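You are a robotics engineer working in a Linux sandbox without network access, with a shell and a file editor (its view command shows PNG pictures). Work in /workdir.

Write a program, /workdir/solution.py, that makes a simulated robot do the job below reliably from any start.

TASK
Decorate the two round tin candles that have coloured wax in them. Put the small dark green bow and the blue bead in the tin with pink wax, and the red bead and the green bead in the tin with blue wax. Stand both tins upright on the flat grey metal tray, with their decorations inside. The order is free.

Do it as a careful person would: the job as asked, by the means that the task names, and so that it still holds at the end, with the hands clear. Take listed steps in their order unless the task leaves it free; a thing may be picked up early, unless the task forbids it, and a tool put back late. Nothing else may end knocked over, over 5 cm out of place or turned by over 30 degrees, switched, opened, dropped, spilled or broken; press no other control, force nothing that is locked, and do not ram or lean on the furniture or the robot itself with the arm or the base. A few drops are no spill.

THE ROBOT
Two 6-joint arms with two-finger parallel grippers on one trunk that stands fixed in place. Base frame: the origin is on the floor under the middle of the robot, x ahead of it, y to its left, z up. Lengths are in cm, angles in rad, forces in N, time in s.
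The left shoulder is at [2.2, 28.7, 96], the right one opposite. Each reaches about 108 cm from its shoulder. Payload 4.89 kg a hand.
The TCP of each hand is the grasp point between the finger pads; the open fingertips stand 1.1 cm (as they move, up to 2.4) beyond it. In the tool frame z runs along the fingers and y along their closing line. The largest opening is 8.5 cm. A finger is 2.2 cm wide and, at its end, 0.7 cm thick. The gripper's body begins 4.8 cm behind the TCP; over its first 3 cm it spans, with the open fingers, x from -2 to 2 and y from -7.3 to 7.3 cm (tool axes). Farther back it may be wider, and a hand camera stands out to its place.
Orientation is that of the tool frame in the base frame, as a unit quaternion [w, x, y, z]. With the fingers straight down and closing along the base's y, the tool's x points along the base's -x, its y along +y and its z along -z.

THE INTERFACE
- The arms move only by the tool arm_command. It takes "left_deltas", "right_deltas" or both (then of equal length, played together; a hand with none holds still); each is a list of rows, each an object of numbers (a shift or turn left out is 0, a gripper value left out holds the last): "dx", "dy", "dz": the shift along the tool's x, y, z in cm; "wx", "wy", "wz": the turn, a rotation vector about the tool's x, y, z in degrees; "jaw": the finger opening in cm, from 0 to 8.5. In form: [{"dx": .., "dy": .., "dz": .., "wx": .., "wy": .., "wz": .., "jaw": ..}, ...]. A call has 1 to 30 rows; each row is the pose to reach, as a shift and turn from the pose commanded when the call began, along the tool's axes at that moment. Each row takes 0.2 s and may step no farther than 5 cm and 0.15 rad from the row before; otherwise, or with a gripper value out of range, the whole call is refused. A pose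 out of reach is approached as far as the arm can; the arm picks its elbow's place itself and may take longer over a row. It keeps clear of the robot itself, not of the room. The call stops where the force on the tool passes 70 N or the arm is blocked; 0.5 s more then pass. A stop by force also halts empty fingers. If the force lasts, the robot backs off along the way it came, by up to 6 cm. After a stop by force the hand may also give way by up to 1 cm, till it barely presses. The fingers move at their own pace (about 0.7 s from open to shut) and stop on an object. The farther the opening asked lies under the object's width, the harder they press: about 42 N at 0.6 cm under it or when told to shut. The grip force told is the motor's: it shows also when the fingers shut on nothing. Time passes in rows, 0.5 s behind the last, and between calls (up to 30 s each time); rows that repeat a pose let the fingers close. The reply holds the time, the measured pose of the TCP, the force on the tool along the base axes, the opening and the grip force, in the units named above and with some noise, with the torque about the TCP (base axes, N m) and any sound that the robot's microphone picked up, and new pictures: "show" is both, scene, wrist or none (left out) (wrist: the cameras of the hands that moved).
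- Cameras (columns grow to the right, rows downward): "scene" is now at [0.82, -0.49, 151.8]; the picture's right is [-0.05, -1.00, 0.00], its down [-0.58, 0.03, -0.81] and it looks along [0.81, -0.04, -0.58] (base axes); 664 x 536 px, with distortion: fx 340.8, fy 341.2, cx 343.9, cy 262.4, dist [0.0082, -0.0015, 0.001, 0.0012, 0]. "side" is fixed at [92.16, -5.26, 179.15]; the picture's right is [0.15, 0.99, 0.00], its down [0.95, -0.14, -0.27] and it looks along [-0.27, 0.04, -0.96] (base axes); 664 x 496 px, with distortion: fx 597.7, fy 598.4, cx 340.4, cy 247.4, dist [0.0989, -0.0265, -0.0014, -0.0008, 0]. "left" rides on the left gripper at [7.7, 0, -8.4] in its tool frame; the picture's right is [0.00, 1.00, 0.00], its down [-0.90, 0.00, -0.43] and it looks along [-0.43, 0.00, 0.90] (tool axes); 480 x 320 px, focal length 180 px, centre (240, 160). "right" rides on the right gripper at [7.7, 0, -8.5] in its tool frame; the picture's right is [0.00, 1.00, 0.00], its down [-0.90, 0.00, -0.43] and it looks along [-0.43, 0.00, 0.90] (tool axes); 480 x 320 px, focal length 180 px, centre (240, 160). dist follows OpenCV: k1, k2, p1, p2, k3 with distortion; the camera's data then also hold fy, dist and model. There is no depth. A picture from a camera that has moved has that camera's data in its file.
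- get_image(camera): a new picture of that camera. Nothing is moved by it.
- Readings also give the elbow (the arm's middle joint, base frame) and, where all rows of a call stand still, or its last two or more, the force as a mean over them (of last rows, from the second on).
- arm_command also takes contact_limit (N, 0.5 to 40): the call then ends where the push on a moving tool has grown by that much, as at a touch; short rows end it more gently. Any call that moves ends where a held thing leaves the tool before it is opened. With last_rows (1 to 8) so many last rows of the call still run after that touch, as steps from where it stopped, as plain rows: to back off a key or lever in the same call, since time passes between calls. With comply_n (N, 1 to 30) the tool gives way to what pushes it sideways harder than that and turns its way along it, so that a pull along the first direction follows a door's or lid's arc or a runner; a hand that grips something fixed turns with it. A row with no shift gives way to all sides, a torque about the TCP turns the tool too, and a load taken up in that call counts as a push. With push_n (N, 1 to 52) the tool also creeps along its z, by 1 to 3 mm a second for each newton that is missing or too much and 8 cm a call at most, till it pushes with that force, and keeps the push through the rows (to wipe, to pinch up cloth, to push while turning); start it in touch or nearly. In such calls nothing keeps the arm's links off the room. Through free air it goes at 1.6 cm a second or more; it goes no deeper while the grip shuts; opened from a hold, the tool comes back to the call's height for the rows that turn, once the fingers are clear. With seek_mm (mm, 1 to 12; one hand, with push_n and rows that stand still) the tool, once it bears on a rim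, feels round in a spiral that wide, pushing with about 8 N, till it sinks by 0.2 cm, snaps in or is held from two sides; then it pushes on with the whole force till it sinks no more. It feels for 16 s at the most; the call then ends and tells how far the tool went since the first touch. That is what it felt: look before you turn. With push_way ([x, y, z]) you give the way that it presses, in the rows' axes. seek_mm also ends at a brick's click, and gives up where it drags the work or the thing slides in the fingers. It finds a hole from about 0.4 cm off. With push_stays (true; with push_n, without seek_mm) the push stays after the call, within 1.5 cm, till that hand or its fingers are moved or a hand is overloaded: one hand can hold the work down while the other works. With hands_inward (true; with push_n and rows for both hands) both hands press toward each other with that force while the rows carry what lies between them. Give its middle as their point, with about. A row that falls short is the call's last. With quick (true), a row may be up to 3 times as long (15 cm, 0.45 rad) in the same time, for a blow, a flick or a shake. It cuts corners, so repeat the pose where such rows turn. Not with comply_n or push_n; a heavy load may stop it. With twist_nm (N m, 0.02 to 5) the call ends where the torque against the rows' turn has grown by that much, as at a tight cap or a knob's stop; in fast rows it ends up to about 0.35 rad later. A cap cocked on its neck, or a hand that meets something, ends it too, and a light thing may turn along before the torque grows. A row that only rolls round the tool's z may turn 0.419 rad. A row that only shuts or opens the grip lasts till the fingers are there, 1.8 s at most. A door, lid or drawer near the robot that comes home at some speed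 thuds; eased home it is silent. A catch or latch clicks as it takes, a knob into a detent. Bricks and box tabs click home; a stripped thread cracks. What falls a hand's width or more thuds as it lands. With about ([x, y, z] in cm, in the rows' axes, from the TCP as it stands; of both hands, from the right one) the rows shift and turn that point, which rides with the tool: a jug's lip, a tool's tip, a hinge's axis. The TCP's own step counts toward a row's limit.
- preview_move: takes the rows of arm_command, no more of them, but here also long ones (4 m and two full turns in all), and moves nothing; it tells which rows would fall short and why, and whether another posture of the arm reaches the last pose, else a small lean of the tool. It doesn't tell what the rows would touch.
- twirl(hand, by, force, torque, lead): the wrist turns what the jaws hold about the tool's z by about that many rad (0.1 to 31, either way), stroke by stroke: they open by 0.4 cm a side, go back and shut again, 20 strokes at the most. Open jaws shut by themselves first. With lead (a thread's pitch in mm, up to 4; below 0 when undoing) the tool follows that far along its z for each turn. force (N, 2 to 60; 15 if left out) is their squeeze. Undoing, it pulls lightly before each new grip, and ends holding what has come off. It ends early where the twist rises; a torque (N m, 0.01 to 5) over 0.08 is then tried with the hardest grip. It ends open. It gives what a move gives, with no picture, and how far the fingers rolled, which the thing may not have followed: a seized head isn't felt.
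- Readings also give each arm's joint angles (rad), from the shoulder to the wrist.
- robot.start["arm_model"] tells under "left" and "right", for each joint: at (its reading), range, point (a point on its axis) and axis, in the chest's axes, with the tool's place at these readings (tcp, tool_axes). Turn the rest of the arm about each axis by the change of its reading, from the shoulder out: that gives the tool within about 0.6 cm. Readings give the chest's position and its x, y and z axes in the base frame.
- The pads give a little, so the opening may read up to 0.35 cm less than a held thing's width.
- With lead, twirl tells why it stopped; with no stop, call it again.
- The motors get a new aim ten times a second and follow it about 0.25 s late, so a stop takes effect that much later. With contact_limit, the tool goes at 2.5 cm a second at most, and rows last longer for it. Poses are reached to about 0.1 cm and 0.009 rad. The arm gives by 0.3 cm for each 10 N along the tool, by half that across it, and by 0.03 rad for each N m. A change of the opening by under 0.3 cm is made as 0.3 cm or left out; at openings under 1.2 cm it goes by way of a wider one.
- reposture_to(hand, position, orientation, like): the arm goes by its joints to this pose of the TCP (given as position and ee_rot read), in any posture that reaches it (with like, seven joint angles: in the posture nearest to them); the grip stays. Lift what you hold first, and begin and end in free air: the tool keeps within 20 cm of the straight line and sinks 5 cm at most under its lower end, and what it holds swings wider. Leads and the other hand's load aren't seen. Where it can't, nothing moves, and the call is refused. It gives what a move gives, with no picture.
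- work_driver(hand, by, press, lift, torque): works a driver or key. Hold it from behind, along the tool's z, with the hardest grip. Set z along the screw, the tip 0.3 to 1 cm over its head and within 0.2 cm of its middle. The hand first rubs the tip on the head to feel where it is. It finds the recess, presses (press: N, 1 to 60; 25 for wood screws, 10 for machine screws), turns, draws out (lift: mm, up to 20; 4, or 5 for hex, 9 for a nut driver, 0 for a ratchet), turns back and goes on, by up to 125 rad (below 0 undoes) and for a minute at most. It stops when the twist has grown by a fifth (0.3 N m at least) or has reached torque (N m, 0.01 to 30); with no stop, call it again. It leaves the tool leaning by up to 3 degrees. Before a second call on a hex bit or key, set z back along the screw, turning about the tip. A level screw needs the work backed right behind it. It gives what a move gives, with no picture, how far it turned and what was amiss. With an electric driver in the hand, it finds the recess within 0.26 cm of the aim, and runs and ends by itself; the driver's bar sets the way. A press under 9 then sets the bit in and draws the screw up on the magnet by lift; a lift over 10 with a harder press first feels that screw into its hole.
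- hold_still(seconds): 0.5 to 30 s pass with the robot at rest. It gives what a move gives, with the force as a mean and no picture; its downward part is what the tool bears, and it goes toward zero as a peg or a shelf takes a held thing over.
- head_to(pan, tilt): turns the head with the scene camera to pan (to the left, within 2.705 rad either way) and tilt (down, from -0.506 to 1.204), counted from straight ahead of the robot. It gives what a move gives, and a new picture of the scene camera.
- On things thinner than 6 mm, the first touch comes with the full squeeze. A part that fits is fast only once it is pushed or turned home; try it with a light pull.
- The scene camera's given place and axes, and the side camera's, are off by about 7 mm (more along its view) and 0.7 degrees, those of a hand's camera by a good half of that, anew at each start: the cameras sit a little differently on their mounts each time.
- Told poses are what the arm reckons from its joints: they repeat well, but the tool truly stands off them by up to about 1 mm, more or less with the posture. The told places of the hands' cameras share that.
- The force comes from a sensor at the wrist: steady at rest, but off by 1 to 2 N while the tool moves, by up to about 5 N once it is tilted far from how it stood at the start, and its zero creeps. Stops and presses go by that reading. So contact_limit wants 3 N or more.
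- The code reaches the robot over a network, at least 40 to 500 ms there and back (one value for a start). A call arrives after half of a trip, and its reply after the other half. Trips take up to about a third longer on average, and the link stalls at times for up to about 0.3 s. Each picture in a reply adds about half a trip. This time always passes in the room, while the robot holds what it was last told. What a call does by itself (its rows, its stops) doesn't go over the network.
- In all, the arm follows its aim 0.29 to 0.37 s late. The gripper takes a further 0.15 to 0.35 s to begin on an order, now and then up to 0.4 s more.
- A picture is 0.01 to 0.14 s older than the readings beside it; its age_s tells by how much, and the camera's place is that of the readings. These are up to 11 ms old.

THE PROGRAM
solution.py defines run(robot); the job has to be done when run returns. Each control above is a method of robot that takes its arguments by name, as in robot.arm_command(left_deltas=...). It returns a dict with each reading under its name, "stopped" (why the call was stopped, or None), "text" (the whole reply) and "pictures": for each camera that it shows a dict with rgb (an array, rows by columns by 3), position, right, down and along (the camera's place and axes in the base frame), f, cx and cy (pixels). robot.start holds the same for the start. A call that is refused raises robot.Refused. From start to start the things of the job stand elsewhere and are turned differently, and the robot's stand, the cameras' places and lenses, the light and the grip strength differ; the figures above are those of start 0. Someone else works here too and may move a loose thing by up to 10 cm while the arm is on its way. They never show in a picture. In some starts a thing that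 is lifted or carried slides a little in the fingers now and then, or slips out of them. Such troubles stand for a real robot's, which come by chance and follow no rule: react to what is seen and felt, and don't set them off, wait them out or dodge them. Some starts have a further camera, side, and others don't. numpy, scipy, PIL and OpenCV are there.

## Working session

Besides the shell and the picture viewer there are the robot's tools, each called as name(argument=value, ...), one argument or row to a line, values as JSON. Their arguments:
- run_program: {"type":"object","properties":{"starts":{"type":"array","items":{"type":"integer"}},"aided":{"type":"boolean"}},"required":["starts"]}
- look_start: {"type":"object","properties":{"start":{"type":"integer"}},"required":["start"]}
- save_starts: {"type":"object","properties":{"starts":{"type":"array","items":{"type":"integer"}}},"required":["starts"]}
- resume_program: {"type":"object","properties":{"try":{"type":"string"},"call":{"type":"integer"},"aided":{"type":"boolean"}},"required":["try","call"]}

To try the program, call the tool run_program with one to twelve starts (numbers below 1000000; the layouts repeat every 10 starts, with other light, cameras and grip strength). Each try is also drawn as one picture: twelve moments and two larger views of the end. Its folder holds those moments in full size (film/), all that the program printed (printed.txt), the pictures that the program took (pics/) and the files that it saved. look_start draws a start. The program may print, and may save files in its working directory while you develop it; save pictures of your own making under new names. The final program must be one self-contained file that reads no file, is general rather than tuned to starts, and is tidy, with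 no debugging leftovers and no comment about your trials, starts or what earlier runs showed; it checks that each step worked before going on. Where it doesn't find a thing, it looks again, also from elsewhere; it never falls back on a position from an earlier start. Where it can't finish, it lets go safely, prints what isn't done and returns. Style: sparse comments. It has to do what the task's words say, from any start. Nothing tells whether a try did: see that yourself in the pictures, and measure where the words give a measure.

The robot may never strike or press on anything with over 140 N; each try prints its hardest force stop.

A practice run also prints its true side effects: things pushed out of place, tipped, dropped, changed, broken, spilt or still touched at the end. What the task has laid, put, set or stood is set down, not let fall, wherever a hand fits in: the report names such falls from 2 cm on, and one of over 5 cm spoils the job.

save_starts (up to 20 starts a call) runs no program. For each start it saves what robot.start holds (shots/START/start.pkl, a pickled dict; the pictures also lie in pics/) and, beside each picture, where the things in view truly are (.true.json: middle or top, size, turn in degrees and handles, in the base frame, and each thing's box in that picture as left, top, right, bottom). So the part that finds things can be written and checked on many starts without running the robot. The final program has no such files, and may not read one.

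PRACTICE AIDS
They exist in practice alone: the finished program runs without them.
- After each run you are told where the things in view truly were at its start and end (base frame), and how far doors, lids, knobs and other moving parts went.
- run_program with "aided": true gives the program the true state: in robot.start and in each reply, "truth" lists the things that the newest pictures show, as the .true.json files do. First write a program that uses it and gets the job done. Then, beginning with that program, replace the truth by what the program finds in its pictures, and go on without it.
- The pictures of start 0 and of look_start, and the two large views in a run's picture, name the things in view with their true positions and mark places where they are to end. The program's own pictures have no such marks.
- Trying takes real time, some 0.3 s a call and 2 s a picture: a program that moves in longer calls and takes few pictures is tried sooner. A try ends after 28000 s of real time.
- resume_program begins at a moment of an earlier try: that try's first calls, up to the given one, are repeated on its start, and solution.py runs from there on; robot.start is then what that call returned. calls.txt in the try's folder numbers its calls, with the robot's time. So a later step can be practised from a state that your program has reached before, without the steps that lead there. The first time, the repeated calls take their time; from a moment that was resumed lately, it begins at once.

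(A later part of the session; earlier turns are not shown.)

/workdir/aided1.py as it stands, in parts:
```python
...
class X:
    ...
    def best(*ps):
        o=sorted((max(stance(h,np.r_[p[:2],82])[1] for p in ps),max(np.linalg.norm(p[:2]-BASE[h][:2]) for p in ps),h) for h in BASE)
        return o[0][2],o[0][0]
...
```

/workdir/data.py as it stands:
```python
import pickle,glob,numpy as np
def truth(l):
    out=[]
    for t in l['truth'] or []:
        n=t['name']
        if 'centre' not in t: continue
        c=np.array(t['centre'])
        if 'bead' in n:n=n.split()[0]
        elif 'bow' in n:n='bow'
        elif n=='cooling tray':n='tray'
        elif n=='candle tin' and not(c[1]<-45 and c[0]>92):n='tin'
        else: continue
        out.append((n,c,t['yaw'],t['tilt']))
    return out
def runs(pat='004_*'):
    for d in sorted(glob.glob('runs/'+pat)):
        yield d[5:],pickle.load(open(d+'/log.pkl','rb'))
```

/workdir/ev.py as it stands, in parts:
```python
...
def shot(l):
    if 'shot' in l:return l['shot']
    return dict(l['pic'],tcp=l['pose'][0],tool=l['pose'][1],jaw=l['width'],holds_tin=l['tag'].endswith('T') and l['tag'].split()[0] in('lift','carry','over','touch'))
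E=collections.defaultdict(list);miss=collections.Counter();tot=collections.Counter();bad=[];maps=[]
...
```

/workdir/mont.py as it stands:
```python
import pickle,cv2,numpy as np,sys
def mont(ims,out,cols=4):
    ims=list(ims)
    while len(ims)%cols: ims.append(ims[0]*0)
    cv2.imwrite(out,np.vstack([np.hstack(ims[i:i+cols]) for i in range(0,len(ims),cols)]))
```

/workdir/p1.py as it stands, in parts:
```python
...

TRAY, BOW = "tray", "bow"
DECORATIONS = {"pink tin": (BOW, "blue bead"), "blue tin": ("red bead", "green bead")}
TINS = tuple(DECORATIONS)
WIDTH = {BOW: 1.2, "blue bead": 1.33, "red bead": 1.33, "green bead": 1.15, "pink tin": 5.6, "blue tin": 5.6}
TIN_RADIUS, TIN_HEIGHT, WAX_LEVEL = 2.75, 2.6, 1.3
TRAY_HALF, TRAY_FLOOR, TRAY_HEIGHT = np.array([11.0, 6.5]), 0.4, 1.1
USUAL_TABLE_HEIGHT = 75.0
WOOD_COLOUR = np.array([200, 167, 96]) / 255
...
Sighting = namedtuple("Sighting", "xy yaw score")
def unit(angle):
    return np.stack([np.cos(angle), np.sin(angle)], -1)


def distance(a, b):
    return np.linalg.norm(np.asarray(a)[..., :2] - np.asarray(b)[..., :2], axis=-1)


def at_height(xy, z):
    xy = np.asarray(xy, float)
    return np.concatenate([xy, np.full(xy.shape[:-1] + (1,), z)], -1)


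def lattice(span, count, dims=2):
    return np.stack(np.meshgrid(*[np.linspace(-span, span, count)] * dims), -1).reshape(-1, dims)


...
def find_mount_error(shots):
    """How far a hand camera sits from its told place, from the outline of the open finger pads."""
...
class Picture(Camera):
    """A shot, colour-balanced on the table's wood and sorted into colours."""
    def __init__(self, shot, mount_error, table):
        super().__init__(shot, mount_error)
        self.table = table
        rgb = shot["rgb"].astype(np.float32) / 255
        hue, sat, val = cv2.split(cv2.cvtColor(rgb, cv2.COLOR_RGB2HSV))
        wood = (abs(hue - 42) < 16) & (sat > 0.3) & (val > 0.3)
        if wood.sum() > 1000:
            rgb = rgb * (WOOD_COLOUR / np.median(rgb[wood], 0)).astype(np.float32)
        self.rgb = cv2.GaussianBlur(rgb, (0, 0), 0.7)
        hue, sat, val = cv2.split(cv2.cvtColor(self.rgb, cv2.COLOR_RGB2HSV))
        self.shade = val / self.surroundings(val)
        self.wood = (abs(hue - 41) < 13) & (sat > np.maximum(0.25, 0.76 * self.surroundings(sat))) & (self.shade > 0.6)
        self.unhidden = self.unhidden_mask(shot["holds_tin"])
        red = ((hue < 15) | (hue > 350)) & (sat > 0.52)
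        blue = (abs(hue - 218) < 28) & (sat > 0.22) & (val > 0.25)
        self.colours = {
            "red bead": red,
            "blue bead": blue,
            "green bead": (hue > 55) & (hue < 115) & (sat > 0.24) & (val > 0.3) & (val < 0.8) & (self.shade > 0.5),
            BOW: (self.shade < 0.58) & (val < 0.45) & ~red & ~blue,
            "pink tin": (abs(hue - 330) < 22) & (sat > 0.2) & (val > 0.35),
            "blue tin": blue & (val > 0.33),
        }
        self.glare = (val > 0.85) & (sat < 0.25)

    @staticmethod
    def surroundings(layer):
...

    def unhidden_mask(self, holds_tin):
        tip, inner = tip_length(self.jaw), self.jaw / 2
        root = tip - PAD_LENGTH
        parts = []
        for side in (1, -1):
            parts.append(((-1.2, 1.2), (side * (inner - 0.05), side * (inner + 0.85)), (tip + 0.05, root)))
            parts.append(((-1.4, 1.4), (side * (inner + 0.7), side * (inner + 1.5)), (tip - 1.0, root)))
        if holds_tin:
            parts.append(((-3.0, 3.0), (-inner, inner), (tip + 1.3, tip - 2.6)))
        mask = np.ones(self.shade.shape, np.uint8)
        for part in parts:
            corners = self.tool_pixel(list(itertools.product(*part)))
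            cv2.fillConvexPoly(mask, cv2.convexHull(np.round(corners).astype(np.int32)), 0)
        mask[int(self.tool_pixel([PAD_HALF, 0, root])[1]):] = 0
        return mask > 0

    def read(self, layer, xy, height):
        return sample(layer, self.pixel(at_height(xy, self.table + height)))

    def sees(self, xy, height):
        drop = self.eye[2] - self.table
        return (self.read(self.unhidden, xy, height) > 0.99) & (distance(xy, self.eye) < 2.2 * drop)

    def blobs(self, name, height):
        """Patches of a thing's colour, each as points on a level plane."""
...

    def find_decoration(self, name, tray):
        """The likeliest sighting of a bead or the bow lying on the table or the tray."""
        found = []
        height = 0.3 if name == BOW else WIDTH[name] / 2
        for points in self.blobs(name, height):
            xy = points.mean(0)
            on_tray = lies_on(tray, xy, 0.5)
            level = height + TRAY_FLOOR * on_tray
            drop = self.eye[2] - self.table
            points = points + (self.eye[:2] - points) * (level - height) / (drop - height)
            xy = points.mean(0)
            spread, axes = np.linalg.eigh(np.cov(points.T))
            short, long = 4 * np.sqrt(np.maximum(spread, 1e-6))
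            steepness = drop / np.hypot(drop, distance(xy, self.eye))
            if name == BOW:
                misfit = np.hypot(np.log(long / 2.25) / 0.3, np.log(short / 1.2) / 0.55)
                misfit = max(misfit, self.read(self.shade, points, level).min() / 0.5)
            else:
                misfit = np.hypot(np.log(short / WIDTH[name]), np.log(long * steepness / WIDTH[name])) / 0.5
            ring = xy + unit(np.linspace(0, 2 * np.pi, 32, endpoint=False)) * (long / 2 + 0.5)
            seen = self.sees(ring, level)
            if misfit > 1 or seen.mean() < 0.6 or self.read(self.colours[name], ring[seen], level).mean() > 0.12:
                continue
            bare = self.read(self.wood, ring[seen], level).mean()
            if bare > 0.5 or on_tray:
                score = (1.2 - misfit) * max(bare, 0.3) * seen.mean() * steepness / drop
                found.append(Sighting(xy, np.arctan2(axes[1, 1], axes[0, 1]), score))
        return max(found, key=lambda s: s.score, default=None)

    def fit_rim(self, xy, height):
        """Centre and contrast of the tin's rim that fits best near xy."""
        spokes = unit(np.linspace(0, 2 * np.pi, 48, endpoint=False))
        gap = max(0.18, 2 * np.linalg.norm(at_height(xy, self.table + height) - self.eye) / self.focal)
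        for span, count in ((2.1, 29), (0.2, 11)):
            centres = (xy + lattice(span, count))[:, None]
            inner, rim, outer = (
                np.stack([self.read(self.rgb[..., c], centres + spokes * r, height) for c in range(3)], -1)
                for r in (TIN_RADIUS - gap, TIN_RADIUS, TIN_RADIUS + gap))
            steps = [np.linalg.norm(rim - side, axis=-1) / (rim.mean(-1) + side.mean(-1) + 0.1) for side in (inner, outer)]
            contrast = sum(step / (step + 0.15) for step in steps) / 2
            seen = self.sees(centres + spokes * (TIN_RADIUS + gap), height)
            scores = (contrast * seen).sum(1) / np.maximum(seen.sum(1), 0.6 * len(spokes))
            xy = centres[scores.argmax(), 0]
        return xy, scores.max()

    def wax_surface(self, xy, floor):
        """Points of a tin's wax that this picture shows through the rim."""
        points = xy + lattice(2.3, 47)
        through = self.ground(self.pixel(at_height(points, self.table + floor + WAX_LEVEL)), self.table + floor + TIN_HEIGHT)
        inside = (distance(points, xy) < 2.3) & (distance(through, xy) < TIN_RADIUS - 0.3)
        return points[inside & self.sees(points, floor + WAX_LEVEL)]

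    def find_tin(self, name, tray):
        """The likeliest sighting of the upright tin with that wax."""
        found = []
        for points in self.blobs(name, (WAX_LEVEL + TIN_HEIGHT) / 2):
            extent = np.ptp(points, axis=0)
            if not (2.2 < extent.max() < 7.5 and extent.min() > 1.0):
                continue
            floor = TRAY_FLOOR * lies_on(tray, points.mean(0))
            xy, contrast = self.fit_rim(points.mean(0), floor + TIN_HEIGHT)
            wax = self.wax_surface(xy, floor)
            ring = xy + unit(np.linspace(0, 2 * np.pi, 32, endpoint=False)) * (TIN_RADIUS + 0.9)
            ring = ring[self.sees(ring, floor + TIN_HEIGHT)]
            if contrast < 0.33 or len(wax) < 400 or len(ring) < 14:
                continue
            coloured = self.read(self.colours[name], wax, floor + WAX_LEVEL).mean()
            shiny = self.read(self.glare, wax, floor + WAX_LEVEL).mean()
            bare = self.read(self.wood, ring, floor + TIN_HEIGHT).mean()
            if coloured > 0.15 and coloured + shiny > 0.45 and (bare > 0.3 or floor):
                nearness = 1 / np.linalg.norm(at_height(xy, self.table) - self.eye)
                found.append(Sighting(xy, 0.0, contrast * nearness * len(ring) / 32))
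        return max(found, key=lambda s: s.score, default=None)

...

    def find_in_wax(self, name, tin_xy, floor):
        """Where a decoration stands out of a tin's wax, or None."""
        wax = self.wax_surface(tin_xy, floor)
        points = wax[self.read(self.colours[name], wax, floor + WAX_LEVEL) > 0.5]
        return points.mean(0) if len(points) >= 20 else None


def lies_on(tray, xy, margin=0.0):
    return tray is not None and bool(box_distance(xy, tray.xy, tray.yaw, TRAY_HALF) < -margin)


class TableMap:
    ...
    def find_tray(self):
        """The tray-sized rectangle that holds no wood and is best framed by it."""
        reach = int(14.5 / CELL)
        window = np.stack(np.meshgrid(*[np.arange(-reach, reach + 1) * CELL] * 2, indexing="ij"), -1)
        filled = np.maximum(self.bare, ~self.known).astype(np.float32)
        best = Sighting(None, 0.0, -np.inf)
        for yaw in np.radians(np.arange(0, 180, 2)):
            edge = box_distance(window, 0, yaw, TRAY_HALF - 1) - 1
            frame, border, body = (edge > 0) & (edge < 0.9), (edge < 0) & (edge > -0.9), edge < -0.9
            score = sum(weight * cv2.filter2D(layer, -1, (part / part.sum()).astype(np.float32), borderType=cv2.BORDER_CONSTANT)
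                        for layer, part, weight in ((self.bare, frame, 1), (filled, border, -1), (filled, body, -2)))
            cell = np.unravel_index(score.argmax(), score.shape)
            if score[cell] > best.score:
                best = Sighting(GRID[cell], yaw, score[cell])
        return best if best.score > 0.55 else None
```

```bash
cd /workdir && cat > feat.py <<'E'
import p1 as S,numpy as np,pickle
from data import *
S.TIN_RADIUS=2.9;S.TIN_HEIGHT=2.45
def shot(l): return dict(l['pic'],tcp=l['pose'][0],tool=l['pose'][1],jaw=l['width'],holds_tin=False)
F=[]
for name,L in runs('00[34]*'):
    me={h:S.find_mount_error([shot(l) for l in L if l['hand']==h and l['tag']=='survey'][:4]) for h in('left','right')}
    for i,l in enumerate(L[:60]):
        if l['tag'].split()[0] not in('survey','look','hover','down'):continue
        P=S.Picture(shot(l),me[l['hand']],75.);T=truth(l)
        for n in('bow','blue bead','red bead','green bead'):
            h=.3 if n=='bow' else S.WIDTH[n]/2
            for pts in P.blobs(n,h):
                xy=pts.mean(0);sp,ax=np.linalg.eigh(np.cov(pts.T));sh,lo=4*np.sqrt(np.maximum(sp,1e-6))
                if lo>5:continue
                drop=P.eye[2]-75;st=drop/np.hypot(drop,S.distance(xy,P.eye))
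                ring=xy+S.unit(np.linspace(0,2*np.pi,32,endpoint=False))*(lo/2+.5);seen=P.sees(ring,h)
                if seen.mean()<.6:continue
                d=[(np.linalg.norm(t[1][:2]-xy),t[0],t[1][2]) for t in T];d=min(d) if d else (9,'',0)
                rs=P.read(P.shade,ring[seen],h);col=np.array([P.read(P.rgb[...,c],pts,h) for c in range(3)])
                core=col[:,np.argsort(col.sum(0))[:max(3,len(pts)//4)]].mean(1)
                F.append(dict(n=n,ok=d[0]<1 and d[1]==n.split()[0],near=d,sh=sh,lo=lo,st=st,rng=drop/st,smin=P.read(P.shade,pts,h).min(),bare=P.read(P.wood,ring[seen],h).mean(),own=P.read(P.colours[n],ring[seen],h).mean(),r10=np.percentile(rs,10),r50=np.median(rs),core=core,npx=len(pts),id=(name,i),xy=xy,tag=l['tag']))
pickle.dump(F,open('F.pkl','wb'))
E
time python3 feat.py; python3 - <<'E'
import pickle,numpy as np
np.set_printoptions(precision=2,suppress=True,linewidth=170)
F=pickle.load(open('/workdir/F.pkl','rb'))
for n in('bow','blue bead','red bead','green bead'):
  for far in(0,1):
    G=[f for f in F if f['n']==n and f['ok'] and f['near'][2]<75.85 and f['bare']>.4 and (f['tag']=='survey')==far and f['st']>.55]
    print(n,far,len(G))
    for k in('sh','lo','smin','bare','own','r10','st'):print('   ',k,np.percentile([f[k] for f in G],[0,5,50,95,100]))
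    print('    core',np.percentile([f['core'] for f in G],[0,50,100],axis=0).ravel())
E
```

```text
bow 0 49
    sh [0.77 0.84 1.01 1.15 1.26]
    lo [1.78 1.96 2.06 2.16 2.18]
    smin [0.   0.1  0.19 0.26 0.26]
    bare [0.97 1.   1.   1.   1.  ]
    own [0.   0.   0.   0.   0.03]
    r10 [0.76 0.86 0.95 1.   1.01]
    st [0.6  0.65 0.85 0.97 1.  ]
    core [0.08 0.08 0.06 0.16 0.17 0.13 0.23 0.23 0.19]
bow 1 73
    sh [0.56 0.61 0.8  1.15 1.24]
    lo [1.56 1.73 1.99 2.13 2.28]
    smin [0.   0.16 0.25 0.37 0.39]
    bare [1. 1. 1. 1. 1.]
    own [0. 0. 0. 0. 0.]
    r10 [0.86 0.9  0.95 1.   1.02]
    st [0.56 0.61 0.8  0.97 0.98]
    core [0.1  0.11 0.08 0.23 0.22 0.13 0.33 0.3  0.22]
blue bead 0 49
    sh [0.99 1.07 1.19 1.28 1.34]
    lo [1.25 1.3  1.47 1.93 2.24]
    smin [0.33 0.37 0.52 0.71 0.89]
    bare [0.89 1.   1.   1.   1.  ]
    own [0. 0. 0. 0. 0.]
    r10 [0.76 0.88 0.95 0.97 0.98]
    st [0.56 0.62 0.83 0.94 0.95]
    core [0.17 0.24 0.35 0.21 0.28 0.4  0.25 0.33 0.47]
blue bead 1 67
    sh [0.7  0.81 1.02 1.18 1.28]
    lo [0.9  1.01 1.27 1.83 2.15]
    smin [0.   0.33 0.41 0.59 0.71]
    bare [0.63 0.83 1.   1.   1.  ]
    own [0. 0. 0. 0. 0.]
    r10 [0.74 0.78 0.9  0.95 0.98]
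    st [0.55 0.58 0.8  0.96 0.98]
    core [0.07 0.08 0.11 0.22 0.28 0.37 0.29 0.34 0.47]
red bead 0 47
    sh [1.15 1.19 1.28 1.34 1.35]
    lo [1.3  1.32 1.4  2.01 2.37]
    smin [0.   0.5  0.75 0.94 1.03]
    bare [0.96 0.98 1.   1.   1.  ]
    own [0. 0. 0. 0. 0.]
    r10 [0.69 0.76 0.93 0.97 1.01]
    st [0.55 0.67 0.93 0.97 0.99]
    core [0.42 0.14 0.11 0.5  0.18 0.15 0.57 0.21 0.18]
red bead 1 64
    sh [0.74 0.82 1.1  1.21 1.32]
    lo [1.   1.08 1.3  1.9  2.08]
    smin [0.   0.45 0.58 0.82 0.92]
    bare [0.99 1.   1.   1.   1.  ]
    own [0. 0. 0. 0. 0.]
    r10 [0.78 0.83 0.92 0.98 0.98]
    st [0.57 0.59 0.81 0.97 0.99]
    core [0.34 0.13 0.09 0.49 0.18 0.13 0.55 0.23 0.18]
green bead 0 60
    sh [0.96 0.99 1.08 1.19 1.23]
    lo [1.11 1.17 1.29 1.55 1.65]
    smin [0.5  0.5  0.57 0.81 0.87]
    bare [0.68 0.97 1.   1.   1.  ]
    own [0. 0. 0. 0. 0.]
    r10 [0.71 0.74 0.93 0.98 1.01]
    st [0.59 0.62 0.83 0.95 0.97]
    core [0.39 0.41 0.2  0.43 0.45 0.24 0.5  0.51 0.28]
green bead 1 74
    sh [0.69 0.75 0.93 1.09 1.16]
    lo [0.97 0.98 1.17 1.36 1.48]
    smin [0.5  0.5  0.54 0.75 0.85]
    bare [0.94 0.98 1.   1.   1.  ]
    own [0. 0. 0. 0. 0.]
    r10 [0.7  0.74 0.93 0.98 1.  ]
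    st [0.56 0.63 0.78 0.98 1.  ]
    core [0.41 0.41 0.18 0.45 0.46 0.23 0.54 0.54 0.3 ]
real	0m9.463s
user	0m8.981s
sys	0m0.821s
```

```bash
cd /workdir && python3 - <<'E'
import pickle,numpy as np
np.set_printoptions(precision=2,suppress=True,linewidth=190)
F=pickle.load(open('/workdir/F.pkl','rb'))
W={'blue bead':1.33,'red bead':1.33,'green bead':1.15}
def mis(f):
    if f['n']=='bow':return max(np.hypot(np.log(f['lo']/2)/.35,np.log(f['sh']/.9)/.65),f['smin']/.48)
    w=.87*W[f['n']];return np.hypot(np.log(f['sh']/w),np.log(f['lo']*f['st']/w))/.65
for n in('bow','blue bead','red bead','green bead'):
    G=[f for f in F if f['n']==n and f['ok'] and f['near'][2]<75.85 and f['bare']>.4 and f['st']>.55]
    print(n,np.percentile([mis(f) for f in G],[50,90,97,100]))
    for f in F:
        if f['n']==n and not f['ok'] and mis(f)<1 and f['bare']>.55 and f['own']<.12:
            print('   ',f['id'],f['tag'],f['xy'],f['near'][1],np.array([f['near'][0]]),'mis,sh,lo,smin,bare,r10,st',np.array([mis(f),f['sh'],f['lo'],f['smin'],f['bare'],f['r10'],f['st']]),f['core'])
E
```

```text
bow [0.47 0.66 0.79 0.9 ]
    ('003_start0', 6) survey [ 73.72 -15.11] blue [0.23] mis,sh,lo,smin,bare,r10,st [0.93 0.8  1.5  0.44 0.88 0.85 0.75] [0.3  0.32 0.36]
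    ('003_start1', 3) survey [78.58 42.3 ] tray [11.96] mis,sh,lo,smin,bare,r10,st [1.   0.65 2.01 0.48 0.55 0.86 0.9 ] [0.23 0.24 0.23]
    ('003_start1', 3) survey [88.35 55.57] tray [28.43] mis,sh,lo,smin,bare,r10,st [0.94 0.65 2.1  0.45 0.59 0.77 0.69] [0.16 0.22 0.11]
    ('003_start1', 18) look bow [ 69.79 -19.13] blue [0.38] mis,sh,lo,smin,bare,r10,st [0.87 0.78 1.49 0.36 0.81 0.62 0.72] [0.27 0.28 0.31]
    ('003_start1', 39) hover green [74.88 -5.53] bow [1.81] mis,sh,lo,smin,bare,r10,st [0.98 0.82 2.5  0.47 1.   0.78 0.72] [0.3  0.24 0.14]
    ('003_start1', 46) look green [ 96.56 -34.91] green [12.4] mis,sh,lo,smin,bare,r10,st [0.76 0.8  2.59 0.33 0.7  1.03 0.65] [0.23 0.26 0.26]
    ('004_start12', 2) survey [ 95.25 -10.1 ] tin [12.72] mis,sh,lo,smin,bare,r10,st [0.83 1.03 1.7  0.4  0.96 0.74 0.69] [0.33 0.25 0.14]
    ('004_start12', 3) survey [82.77 23.2 ] tray [12.23] mis,sh,lo,smin,bare,r10,st [0.88 0.67 1.61 0.42 0.56 0.78 0.69] [0.2  0.21 0.19]
    ('004_start12', 3) survey [87.71 25.14] tray [17.4] mis,sh,lo,smin,bare,r10,st [0.83 0.69 1.72 0.4  0.75 0.71 0.62] [0.24 0.2  0.12]
    ('004_start12', 9) survey [81.01  0.6 ] tin [2.42] mis,sh,lo,smin,bare,r10,st [0.96 0.61 2.58 0.46 0.76 0.66 0.67] [0.35 0.28 0.14]
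    ('004_start12', 13) look candle tin [ 96.46 -35.08] tin [12.42] mis,sh,lo,smin,bare,r10,st [0.8  0.91 1.82 0.38 0.65 0.87 0.81] [0.29 0.3  0.29]
    ('004_start16', 1) survey [94.06 55.5 ] tray [40.15] mis,sh,lo,smin,bare,r10,st [0.98 0.81 2.81 0.46 0.6  0.7  0.67] [0.19 0.26 0.12]
    ('004_start16', 5) survey [69.05 -5.52] blue [0.42] mis,sh,lo,smin,bare,r10,st [0.8  1.37 2.3  0.38 1.   0.95 0.67] [0.3  0.3  0.31]
    ('004_start16', 12) look red glass bead [69.39 -5.74] blue [0.71] mis,sh,lo,smin,bare,r10,st [0.77 0.99 1.71 0.37 0.82 0.71 0.61] [0.27 0.28 0.3 ]
    ('004_start17', 2) survey [ 80.22 -14.84] blue [0.59] mis,sh,lo,smin,bare,r10,st [0.73 0.95 1.7  0.35 0.86 0.64 0.73] [0.29 0.29 0.31]
    ('004_start17', 3) survey [ 80.18 -14.82] blue [0.64] mis,sh,lo,smin,bare,r10,st [0.84 1.02 1.5  0.34 0.8  0.64 0.6 ] [0.29 0.28 0.3 ]
    ('004_start17', 9) survey [ 80.2  -14.94] blue [0.54] mis,sh,lo,smin,bare,r10,st [0.77 0.67 1.62 0.37 0.8  0.76 0.77] [0.31 0.31 0.31]
    ('004_start19', 1) survey [88.92 61.24] tray [37.2] mis,sh,lo,smin,bare,r10,st [0.92 0.84 2.5  0.44 0.61 0.71 0.63] [0.18 0.26 0.13]
    ('004_start19', 2) survey [106.92  14.76] green [24.01] mis,sh,lo,smin,bare,r10,st [0.89 0.85 1.88 0.43 0.58 0.71 0.65] [0.3  0.25 0.16]
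    ('004_start19', 4) look blue glass bead [73.45  4.5 ] tin [2.54] mis,sh,lo,smin,bare,r10,st [0.97 0.74 2.36 0.47 0.92 0.69 0.71] [0.3  0.25 0.16]
    ('004_start19', 6) look candle tin [64.32  1.38] blue [0.64] mis,sh,lo,smin,bare,r10,st [0.86 0.66 1.6  0.41 0.84 0.69 0.84] [0.29 0.31 0.35]
    ('004_start2', 6) look blue glass bead [83.29 23.72] tray [12.81] mis,sh,lo,smin,bare,r10,st [0.59 0.99 2.43 0.29 0.66 0.85 0.46] [0.18 0.18 0.17]
    ('004_start2', 7) look cooling tray [76.1  32.97] tray [12.27] mis,sh,lo,smin,bare,r10,st [0.76 1.06 2.57 0.34 0.65 0.9  0.72] [0.23 0.24 0.24]
    ('004_start2', 13) look candle tin [ 96.47 -34.92] tin [12.26] mis,sh,lo,smin,bare,r10,st [0.76 1.01 2.   0.37 0.65 0.87 0.76] [0.27 0.29 0.29]
    ('004_start2', 13) look candle tin [108.34 -46.62] tin [27.5] mis,sh,lo,smin,bare,r10,st [0.54 0.73 1.81 0.26 0.6  0.76 0.46] [0.12 0.11 0.08]
    ('004_start3', 10) look candle tin [ 77.29 -10.  ] tin [2.43] mis,sh,lo,smin,bare,r10,st [0.95 0.73 2.73 0.33 0.62 0.84 0.96] [0.15 0.12 0.06]
    ('004_start5', 3) survey [81.02  3.  ] blue [0.27] mis,sh,lo,smin,bare,r10,st [0.93 0.8  1.5  0.45 0.83 0.8  0.75] [0.29 0.31 0.36]
    ('004_start5', 4) look candle tin [81.13  3.26] blue [0.46] mis,sh,lo,smin,bare,r10,st [0.99 0.69 1.46 0.42 0.79 0.6  0.77] [0.31 0.32 0.35]
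    ('004_start5', 7) survey [75.91  7.49] tin [2.48] mis,sh,lo,smin,bare,r10,st [0.96 1.   1.96 0.46 0.92 0.62 0.52] [0.35 0.28 0.15]
    ('004_start5', 13) look candle tin [101.28 -35.5 ] tin [18.97] mis,sh,lo,smin,bare,r10,st [0.72 1.33 2.3  0.34 0.65 0.77 0.59] [0.25 0.27 0.26]
    ('004_start6', 1) survey [82.67 29.08] tray [11.99] mis,sh,lo,smin,bare,r10,st [0.82 0.57 2.33 0.37 0.56 0.72 0.97] [0.33 0.34 0.32]
    ('004_start6', 1) survey [94.07 55.61] tray [40.26] mis,sh,lo,smin,bare,r10,st [0.83 1.06 2.33 0.4  0.6  0.7  0.65] [0.17 0.23 0.11]
    ('004_start6', 5) survey [69.05 -4.88] blue [0.23] mis,sh,lo,smin,bare,r10,st [0.78 1.24 2.48 0.35 1.   0.94 0.65] [0.26 0.28 0.3 ]
    ('004_start6', 12) look red glass bead [69.11 -5.5 ] blue [0.4] mis,sh,lo,smin,bare,r10,st [0.79 0.72 1.56 0.38 0.79 0.66 0.63] [0.26 0.27 0.3 ]
    ('004_start7', 2) survey [ 90.9 -29.7] tin [4.54] mis,sh,lo,smin,bare,r10,st [0.94 0.92 2.12 0.45 0.6  0.83 0.54] [0.36 0.36 0.37]
    ('004_start7', 5) look cooling tray [81.58 -0.92] tin [2.68] mis,sh,lo,smin,bare,r10,st [0.95 1.05 2.25 0.46 0.88 0.66 0.67] [0.35 0.29 0.16]
    ('004_start7', 9) survey [ 80.74 -15.44] blue [0.2] mis,sh,lo,smin,bare,r10,st [0.87 1.25 2.05 0.42 1.   1.   0.75] [0.32 0.32 0.34]
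    ('004_start7', 11) look blue glass bead [ 64.55 -14.32] red [12.47] mis,sh,lo,smin,bare,r10,st [0.99 0.85 2.82 0.   0.63 0.96 0.74] [0.12 0.13 0.13]
    ('004_start7', 13) look candle tin [ 80.89 -15.57] blue [0.39] mis,sh,lo,smin,bare,r10,st [0.81 0.67 1.69 0.39 0.86 0.64 0.82] [0.28 0.29 0.32]
    ('004_start8', 4) look cooling tray [79.2  -0.33] blue [0.27] mis,sh,lo,smin,bare,r10,st [0.9  0.91 1.46 0.39 0.78 0.68 0.65] [0.28 0.3  0.34]
    ('004_start8', 6) survey [79.73 -0.5 ] blue [0.53] mis,sh,lo,smin,bare,r10,st [0.82 0.54 2.13 0.31 0.91 0.95 0.68] [0.21 0.23 0.26]
    ('004_start9', 8) survey [63.92  0.7 ] blue [0.32] mis,sh,lo,smin,bare,r10,st [0.66 1.15 2.42 0.   1.   0.96 0.61] [0.21 0.21 0.23]
blue bead [0.17 0.46 0.81 1.01]
    ('003_start1', 40) down green [ 71.1  -15.12] green [1.77] mis,sh,lo,smin,bare,r10,st [0.94 0.63 1.34 0.9  0.73 0.83 0.85] [0.32 0.35 0.45]
red bead [0.21 0.39 0.67 0.84]
green bead [0.23 0.43 0.6  0.73]
```

```bash
cd /workdir && python3 - <<'E'
import json,glob,pickle,numpy as np
for s in range(10):
    T={}
    for f in glob.glob(f'shots/{s}/pics/*.true.json'):
        j=json.load(open(f));j=j if isinstance(j,list) else j.get('things',j)
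        for t in j:
            c=t.get('centre') or t.get('top')
            if c: T[(t['name'],round(c[0]),round(c[1]))]=t
    st=pickle.load(open(f'shots/{s}/start.pkl','rb'))
    print(s,st['chest position'],st['left_position'],st['right_position'])
    print('   ',[(k[0].split()[0] if 'bead' in k[0] else k[0].split()[-1],k[1],k[2]) for k in T if any(w in k[0] for w in('bead','bow','candle tin','cooling tray')) and k[1]<100 and k[2]>-45])
    if s in(0,1):
        for k,t in T.items():
            if k[1]<112 and not any(w in k[0] for w in('bead','bow','cooling tray')):print('       ',{a:b for a,b in t.items() if a!='box'})
    else:
        print('       ',[{a:b for a,b in t.items() if a in('centre','yaw','handles','handle')} for k,t in T.items() if 'pot' in k[0] or 'pan' in k[0]])
print(st.keys());print(st['arm_model']['left'])
E
```

```text
0 [-0.01, -0.01, 96.0] [54.24, 14.22, 107.58] [52.0, -31.67, 101.42]
    [('bow', 66, -10), ('tin', 90, 2), ('blue', 74, -15), ('tray', 74, 31), ('red', 71, 6), ('tin', 82, -33), ('green', 85, -22), ('cream', 78, -25)]
        {'name': 'candle tin', 'centre': [90.2, 1.7, 76.3], 'size': [5.8, 5.6, 2.6], 'yaw': 45.0, 'tilt': 0, 'foot_top_z': [75.0, 77.6]}
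        {'name': 'candle tin', 'centre': [82.3, -33.3, 76.3], 'size': [5.8, 5.6, 2.6], 'yaw': 172.0, 'tilt': 0, 'foot_top_z': [75.0, 77.6]}
1 [0.0, 0.01, 96.0] [40.3, 58.92, 103.53] [67.37, -28.43, 99.42]
    [('bow', 90, 16), ('tin', 78, -7), ('blue', 70, -20), ('tray', 71, 33), ('red', 63, 3), ('tin', 84, -29), ('green', 72, -14), ('cream', 73, -25)]
        {'name': 'candle tin', 'centre': [77.6, -6.7, 76.3], 'size': [5.8, 5.6, 2.6], 'yaw': 34.0, 'tilt': 0, 'foot_top_z': [75.0, 77.6]}
        {'name': 'candle tin', 'centre': [83.9, -29.1, 76.3], 'size': [5.8, 5.6, 2.6], 'yaw': -151.0, 'tilt': 0, 'foot_top_z': [75.0, 77.6]}
        {'name': 'hot plate dial', 'centre': [97.5, -47.1, 77.8], 'handles': [[97.0, -47.1, 77.8]], 'moves': 'turns', 'axis': [1.0, -0.02, 0.0], 'pivot': [98.4, -47.1, 77.8], 'now': 0.0, 'shut_open': [0.0, 243.0]}
        {'name': 'blue socket button', 'centre': [102.6, -20.8, 78.1], 'moves': 'slides', 'axis': [0.0, 0.0, -1.0], 'now': -0.0, 'shut_open': [0.0, 0.3]}
        {'name': 'steel melting pot', 'centre': [101.9, -42.1, 85.0], 'size': [14.8, 28.7, 6.0], 'yaw': -97.0, 'tilt': 0, 'foot_top_z': [82.0, 88.0], 'handles': [[92.9, -41.0, 87.5]]}
        {'name': 'yellow socket button', 'centre': [103.1, -15.2, 78.1], 'moves': 'slides', 'axis': [0.0, 0.0, -1.0], 'now': -0.0, 'shut_open': [0.0, 0.3]}
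        {'name': 'hot plate plug', 'centre': [106.2, -23.0, 79.1], 'size': [5.8, 4.4, 2.1], 'yaw': -95.0, 'tilt': 0, 'foot_top_z': [78.1, 80.2]}
2 [0.02, 0.0, 96.01] [54.71, 24.65, 101.49] [62.75, -37.34, 108.34]
    [('bow', 88, 0), ('tin', 79, 2), ('blue', 64, 2), ('tray', 71, 22), ('red', 64, -10), ('tin', 95, -23), ('green', 73, -7), ('cream', 73, -25)]
        []
3 [-0.0, 0.01, 95.98] [54.64, 12.48, 109.08] [53.65, -33.3, 103.01]
    [('bow', 87, 12), ('tin', 86, -7), ('blue', 62, -17), ('tray', 74, 20), ('red', 77, -34), ('tin', 76, -12), ('green', 72, -20), ('cream', 73, -25)]
        []
4 [-0.0, -0.01, 96.01] [53.54, 16.59, 100.41] [61.35, -42.26, 108.57]
    [('bow', 79, -21), ('tin', 92, -4), ('blue', 88, -28), ('tray', 75, 9), ('red', 68, -27), ('tin', 89, -19), ('green', 80, -10), ('cream', 78, -30)]
        []
5 [-0.0, -0.0, 96.0] [62.13, 18.35, 105.86] [52.21, -20.53, 105.22]
    [('bow', 81, -8), ('tin', 77, 10), ('blue', 81, 3), ('tray', 77, 35), ('red', 74, -34), ('tin', 87, -23), ('green', 73, -14), ('cream', 78, -25)]
        []
6 [0.02, -0.0, 96.0] [53.92, 15.43, 105.14] [59.4, -40.34, 105.76]
    [('bow', 76, -16), ('tin', 91, 0), ('blue', 69, -5), ('tray', 74, 21), ('red', 76, -21), ('tin', 96, -27), ('green', 82, -13), ('cream', 78, -25)]
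        []
7 [0.01, 0.0, 95.99] [60.16, 13.43, 98.91] [61.25, -36.81, 104.0]
    [('bow', 69, 27), ('tin', 84, -2), ('blue', 81, -15), ('tray', 83, 15), ('red', 76, -20), ('tin', 88, -27), ('green', 78, -28), ('cream', 78, -25)]
        []
8 [-0.0, 0.0, 96.0] [59.2, 12.64, 107.4] [53.43, -31.31, 109.18]
    [('bow', 74, -20), ('tin', 69, -8), ('blue', 79, -1), ('tray', 78, 14), ('red', 87, -6), ('tin', 87, -12), ('green', 78, -22), ('cream', 78, -30)]
        []
9 [0.01, -0.01, 96.02] [61.05, 29.53, 106.11] [63.5, -31.51, 106.27]
    [('bow', 71, -4), ('tin', 88, -13), ('blue', 64, 1), ('tray', 70, 29), ('red', 71, -24), ('tin', 76, 6), ('green', 87, 2), ('cream', 73, -20)]
        []
dict_keys(['stopped', 'text', 't', 'left_position', 'left_ee_rot', 'left_ft_force', 'left_torque', 'left_width', 'left_gripper_force', 'left_joint angles', 'left_elbow', 'right_position', 'right_ee_rot', 'right_ft_force', 'right_torque', 'right_width', 'right_gripper_force', 'right_joint angles', 'right_elbow', 'chest position', 'chest axes', 'head pan, tilt', 'pictures', 'arm_model'])
{'at': [-0.0171, 0.15045, 0.0, 1.61827, 1.76907, 1.57045, -0.01728], 'range': [[-2.96706, 2.96706], [-1.65806, 1.95477], [0.0, 0.0], [0.03491, 2.86234], [-1.15192, 4.76475], [-2.96706, 2.96706], [-3.05433, 3.05433]], 'point': [[6.0, 42.0, 0.0], [6.24, 28.2, 0.0], [6.24, 28.2, 0.0], [12.38, 41.41, 42.02], [50.81, 42.06, 34.31], [51.02, 29.36, 34.31], [61.03, 29.53, 24.32]], 'axis': [[0.0, 0.0, -1.0], [-0.017, 0.9999, 0.0], [0.0, 0.0, 0.0], [-0.017, 0.9999, 0.0], [0.017, -0.9999, 0.0], [0.9999, 0.017, 0.0003], [-0.0003, 0.0003, 1.0]], 'slides': [False, False, False, False, False, False, False], 'tcp': [61.03, 29.53, 10.11], 'tool_axes': [[-1.0, 0.0003, -0.0003], [0.0003, 1.0, -0.0003], [0.0003, -0.0003, -1.0]]}
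```

```bash
cd /workdir && python3 - <<'E'
s=open('p1.py').read()
def rep(a,b,n=1):
    global s
    assert s.count(a)>=1,a
    s=s.replace(a,b)
rep('TIN_RADIUS, TIN_HEIGHT, WAX_LEVEL = 2.75, 2.6, 1.3','TIN_RADIUS, TIN_HEIGHT, WAX_LEVEL = 2.9, 2.45, 1.3')
rep('''TRAY, BOW = "tray", "bow"''','''BOW = "bow"''')
rep('''self.unhidden_mask(shot["holds_tin"])''','''self.unhidden_mask(shot["load"])''')
rep('def unhidden_mask(self, holds_tin):','def unhidden_mask(self, load):')
rep('''        if holds_tin:
            parts.append(((-3.0, 3.0), (-inner, inner), (tip + 1.3, tip - 2.6)))
''','''        if load:
            half = WIDTH[load] / 2 + 0.6
            parts.append(((-half, half), (-inner, inner), (tip + 0.4 * half, tip - 2.6)))
''')
a=s.index('    def find_decoration');b=s.index('    def fit_rim')
s=s[:a]+'''    def bow_misfit(self, points, level, short, long):
        shade = self.read(self.shade, points, level)
        core = points[shade <= np.percentile(shade, 25)]
        bluish = self.read(self.rgb[..., 2] - self.rgb[..., 1], core, level).mean() > -0.008
        return max(np.hypot(np.log(long / 2.0) / 0.35, np.log(short / 0.9) / 0.65), shade.min() / 0.45, 2 * bluish)

    def find_decoration(self, name, tray):
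        """The likeliest sighting of a bead or the bow lying on the table or the tray."""
        found = []
        height = 0.3 if name == BOW else WIDTH[name] / 2
        drop = self.eye[2] - self.table
        for points in self.blobs(name, height):
            on_tray = lies_on(tray, points.mean(0), 1.0)
            level = height + TRAY_FLOOR * on_tray
            points = points + (self.eye[:2] - points) * (level - height) / (drop - height)
            xy = points.mean(0)
            spread, axes = np.linalg.eigh(np.cov(points.T))
            short, long = 4 * np.sqrt(np.maximum(spread, 1e-6))
            steepness = drop / np.hypot(drop, distance(xy, self.eye))
            if name == BOW:
                misfit = self.bow_misfit(points, level, short, long)
            else:
                misfit = np.linalg.norm(np.log(np.array([short, long * steepness]) / (0.87 * WIDTH[name]))) / 0.65
            ring = circle(xy, long / 2 + 0.5)
            ring = ring[self.sees(ring, level)]
            if misfit > 1 or len(ring) < 20 or self.read(self.colours[name], ring, level).mean() > 0.12:
                continue
            if on_tray:
                clear = (self.read(self.shade, ring, level) > 0.7) & (self.read(self.tinted, ring, level) < 0.5)
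            else:
                clear = self.read(self.wood, ring, level)
            if clear.mean() > (0.7 if name == BOW else 0.5):
                score = (1.2 - misfit) * clear.mean() ** 3 * len(ring) * steepness / drop
                found.append(Sighting(xy, np.arctan2(axes[1, 1], axes[0, 1]), score))
        return max(found, key=lambda s: s.score, default=None)

'''+s[b:]
a=s.index('    def find_tin');b=s.index('    def find_in_wax')
s=s[:a]+'''    def tin_near(self, name, guess, tray, least_colour):
        """A sighting of that tin standing upright near guess, or None. Glare may hide its wax's colour."""
        floor = TRAY_FLOOR * lies_on(tray, guess)
        xy, contrast = self.fit_rim(guess, floor + TIN_HEIGHT)
        wax = self.wax_surface(xy, floor)
        ring = circle(xy, TIN_RADIUS + 0.8)
        ring = ring[self.sees(ring, floor + TIN_HEIGHT)]
        if contrast < 0.33 or len(wax) < 400 or len(ring) < 14:
            return None
        coloured = self.read(self.colours[name], wax, floor + WAX_LEVEL).mean()
        shiny = self.read(self.glare, wax, floor + WAX_LEVEL).mean()
        bare = self.read(self.wood, ring, floor + TIN_HEIGHT).mean()
        if coloured < least_colour or coloured + shiny < 0.45 or (bare < 0.3 and not floor):
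            return None
        return Sighting(xy, 0.0, contrast * len(ring) / np.linalg.norm(at_height(xy, self.table) - self.eye))

    def find_tin(self, name, tray):
        found = []
        for points in self.blobs(name, (WAX_LEVEL + TIN_HEIGHT) / 2):
            extent = np.ptp(points, axis=0)
            if 2.2 < extent.max() < 7.5 and extent.min() > 1.0:
                found.append(self.tin_near(name, points.mean(0), tray, least_colour=0.15))
        return max(filter(None, found), key=lambda s: s.score, default=None)

    def find(self, name, tray):
        return self.find_tin(name, tray) if name in TINS else self.find_decoration(name, tray)

'''+s[b:]
rep('''        self.glare = (val > 0.85) & (sat < 0.25)
''','''        self.glare = (val > 0.85) & (sat < 0.25)
        self.tinted = sat > 0.25
''')
rep('''def lattice(span''','''def circle(centre, radius, count=32):
    return centre + radius * unit(np.linspace(0, 2 * np.pi, count, endpoint=False))


def lattice(span''')
rep('spokes = unit(np.linspace(0, 2 * np.pi, 48, endpoint=False))','spokes = circle(0, 1, 48)')
rep('return best if best.score > 0.55 else None','return best if best.score > TRAY_MATCH else None')
rep('USUAL_TABLE_HEIGHT = 75.0','TRAY_MATCH = 0.0\nUSUAL_TABLE_HEIGHT = 75.0')
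open('p2.py','w').write(s)
e=open('ev.py').read()
e=e.replace("holds_tin=l['tag'].endswith('T') and l['tag'].split()[0] in('lift','carry','over','touch')","load=('pink tin' if l['tag'].endswith('T') else 'bow') if l['tag'].split()[0] in('lift','carry','over','touch') else None")
open('ev.py','w').write(e)
E
time python3 ev.py p2 '004*'
```

```text
004_start12 tray (array([-0.1,  0. ]), -1, 0.77) 1.9 second Sighting(xy=array([96.5 , 30.75]), yaw=np.float64(0.0), score=np.float32(0.33695632))
004_start16 tray (array([-0.2 , -0.35]), 0, 0.6) 1.9 second Sighting(xy=array([ 57.25, -37.25]), yaw=np.float64(1.5707963267948966), score=np.float32(0.29833564))
004_start17 tray (array([-0.25,  0.  ]), 0, 0.93) 1.8 second Sighting(xy=array([57.25, -6.5 ]), yaw=np.float64(1.5707963267948966), score=np.float32(0.3061618))
004_start19 tray (array([ 0.05, -0.1 ]), -1, 0.78) 1.8 second Sighting(xy=array([93.  , 40.25]), yaw=np.float64(1.5707963267948966), score=np.float32(0.21468902))
004_start2 tray (array([0.15, 0.25]), -1, 0.78) 1.9 second Sighting(xy=array([92.75, 35.5 ]), yaw=np.float64(1.5707963267948966), score=np.float32(0.19676648))
004_start3 tray (array([-0.05, -0.15]), -1, 0.84) 1.9 second Sighting(xy=array([94.5, 69.5]), yaw=np.float64(0.0), score=np.float32(0.29488927))
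004_start4 tray (array([ 0.2 , -0.35]), 0, 0.86) 2.0 second Sighting(xy=array([92.25, 65.25]), yaw=np.float64(0.0), score=np.float32(0.3243736))
004_start5 tray (array([-0.15, -0.2 ]), 0, 0.89) 1.9 second Sighting(xy=array([90.  , 69.75]), yaw=np.float64(0.0), score=np.float32(0.28885347))
004_start6 tray (array([ 0.05, -0.1 ]), 0, 0.72) 1.9 second Sighting(xy=array([84.75, 69.75]), yaw=np.float64(0.0), score=np.float32(0.28306565))
004_start7 tray (array([ 0.  , -0.25]), 0, 0.91) 2.0 second Sighting(xy=array([57.25, -7.75]), yaw=np.float64(1.5707963267948966), score=np.float32(0.31546777))
004_start8 tray (array([0. , 0.1]), 0, 0.86) 1.9 second Sighting(xy=array([92.5, 65. ]), yaw=np.float64(0.0), score=np.float32(0.33024535))
004_start9 tray (array([-0.45, -0.1 ]), 1, 0.82) 2.0 second Sighting(xy=array([92.5, 40. ]), yaw=np.float64(1.5707963267948966), score=np.float32(0.1842545))
('blue', 'close') 42 err [0.09 0.24 0.46] rad -0.06 yaw [0. 0. 0.] miss 0 / 38
('blue', 'survey') 56 err [0.17 0.59 0.65] rad -0.08 yaw [0. 0. 0.] miss 1 / 44
('bow', 'close') 45 err [0.18 0.45 0.48] rad -0.17 yaw [1.42 6.05 8.57] miss 0 / 34
('bow', 'survey') 72 err [0.21 0.63 0.84] rad -0.08 yaw [1.84 7.37 9.13] miss 0 / 57
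('green', 'close') 48 err [0.12 0.29 0.42] rad -0.08 yaw [0. 0. 0.] miss 0 / 39
('green', 'survey') 69 err [0.18 0.52 0.77] rad -0.02 yaw [0. 0. 0.] miss 0 / 53
('red', 'close') 41 err [0.09 0.2  0.5 ] rad -0.04 yaw [0. 0. 0.] miss 0 / 33
('red', 'survey') 56 err [0.17 0.45 0.69] rad -0.01 yaw [0. 0. 0.] miss 0 / 38
('tin', 'close') 60 err [0.11 0.36 0.52] rad 0.0 yaw [0. 0. 0.] miss 0 / 33
('tin', 'survey') 103 err [0.23 0.74 1.14] rad -0.07 yaw [0. 0. 0.] miss 0 / 66
{('FP', 'blue tin'): 1} 18
real	1m15.090s
user	1m13.831s
sys	0m1.451s
```

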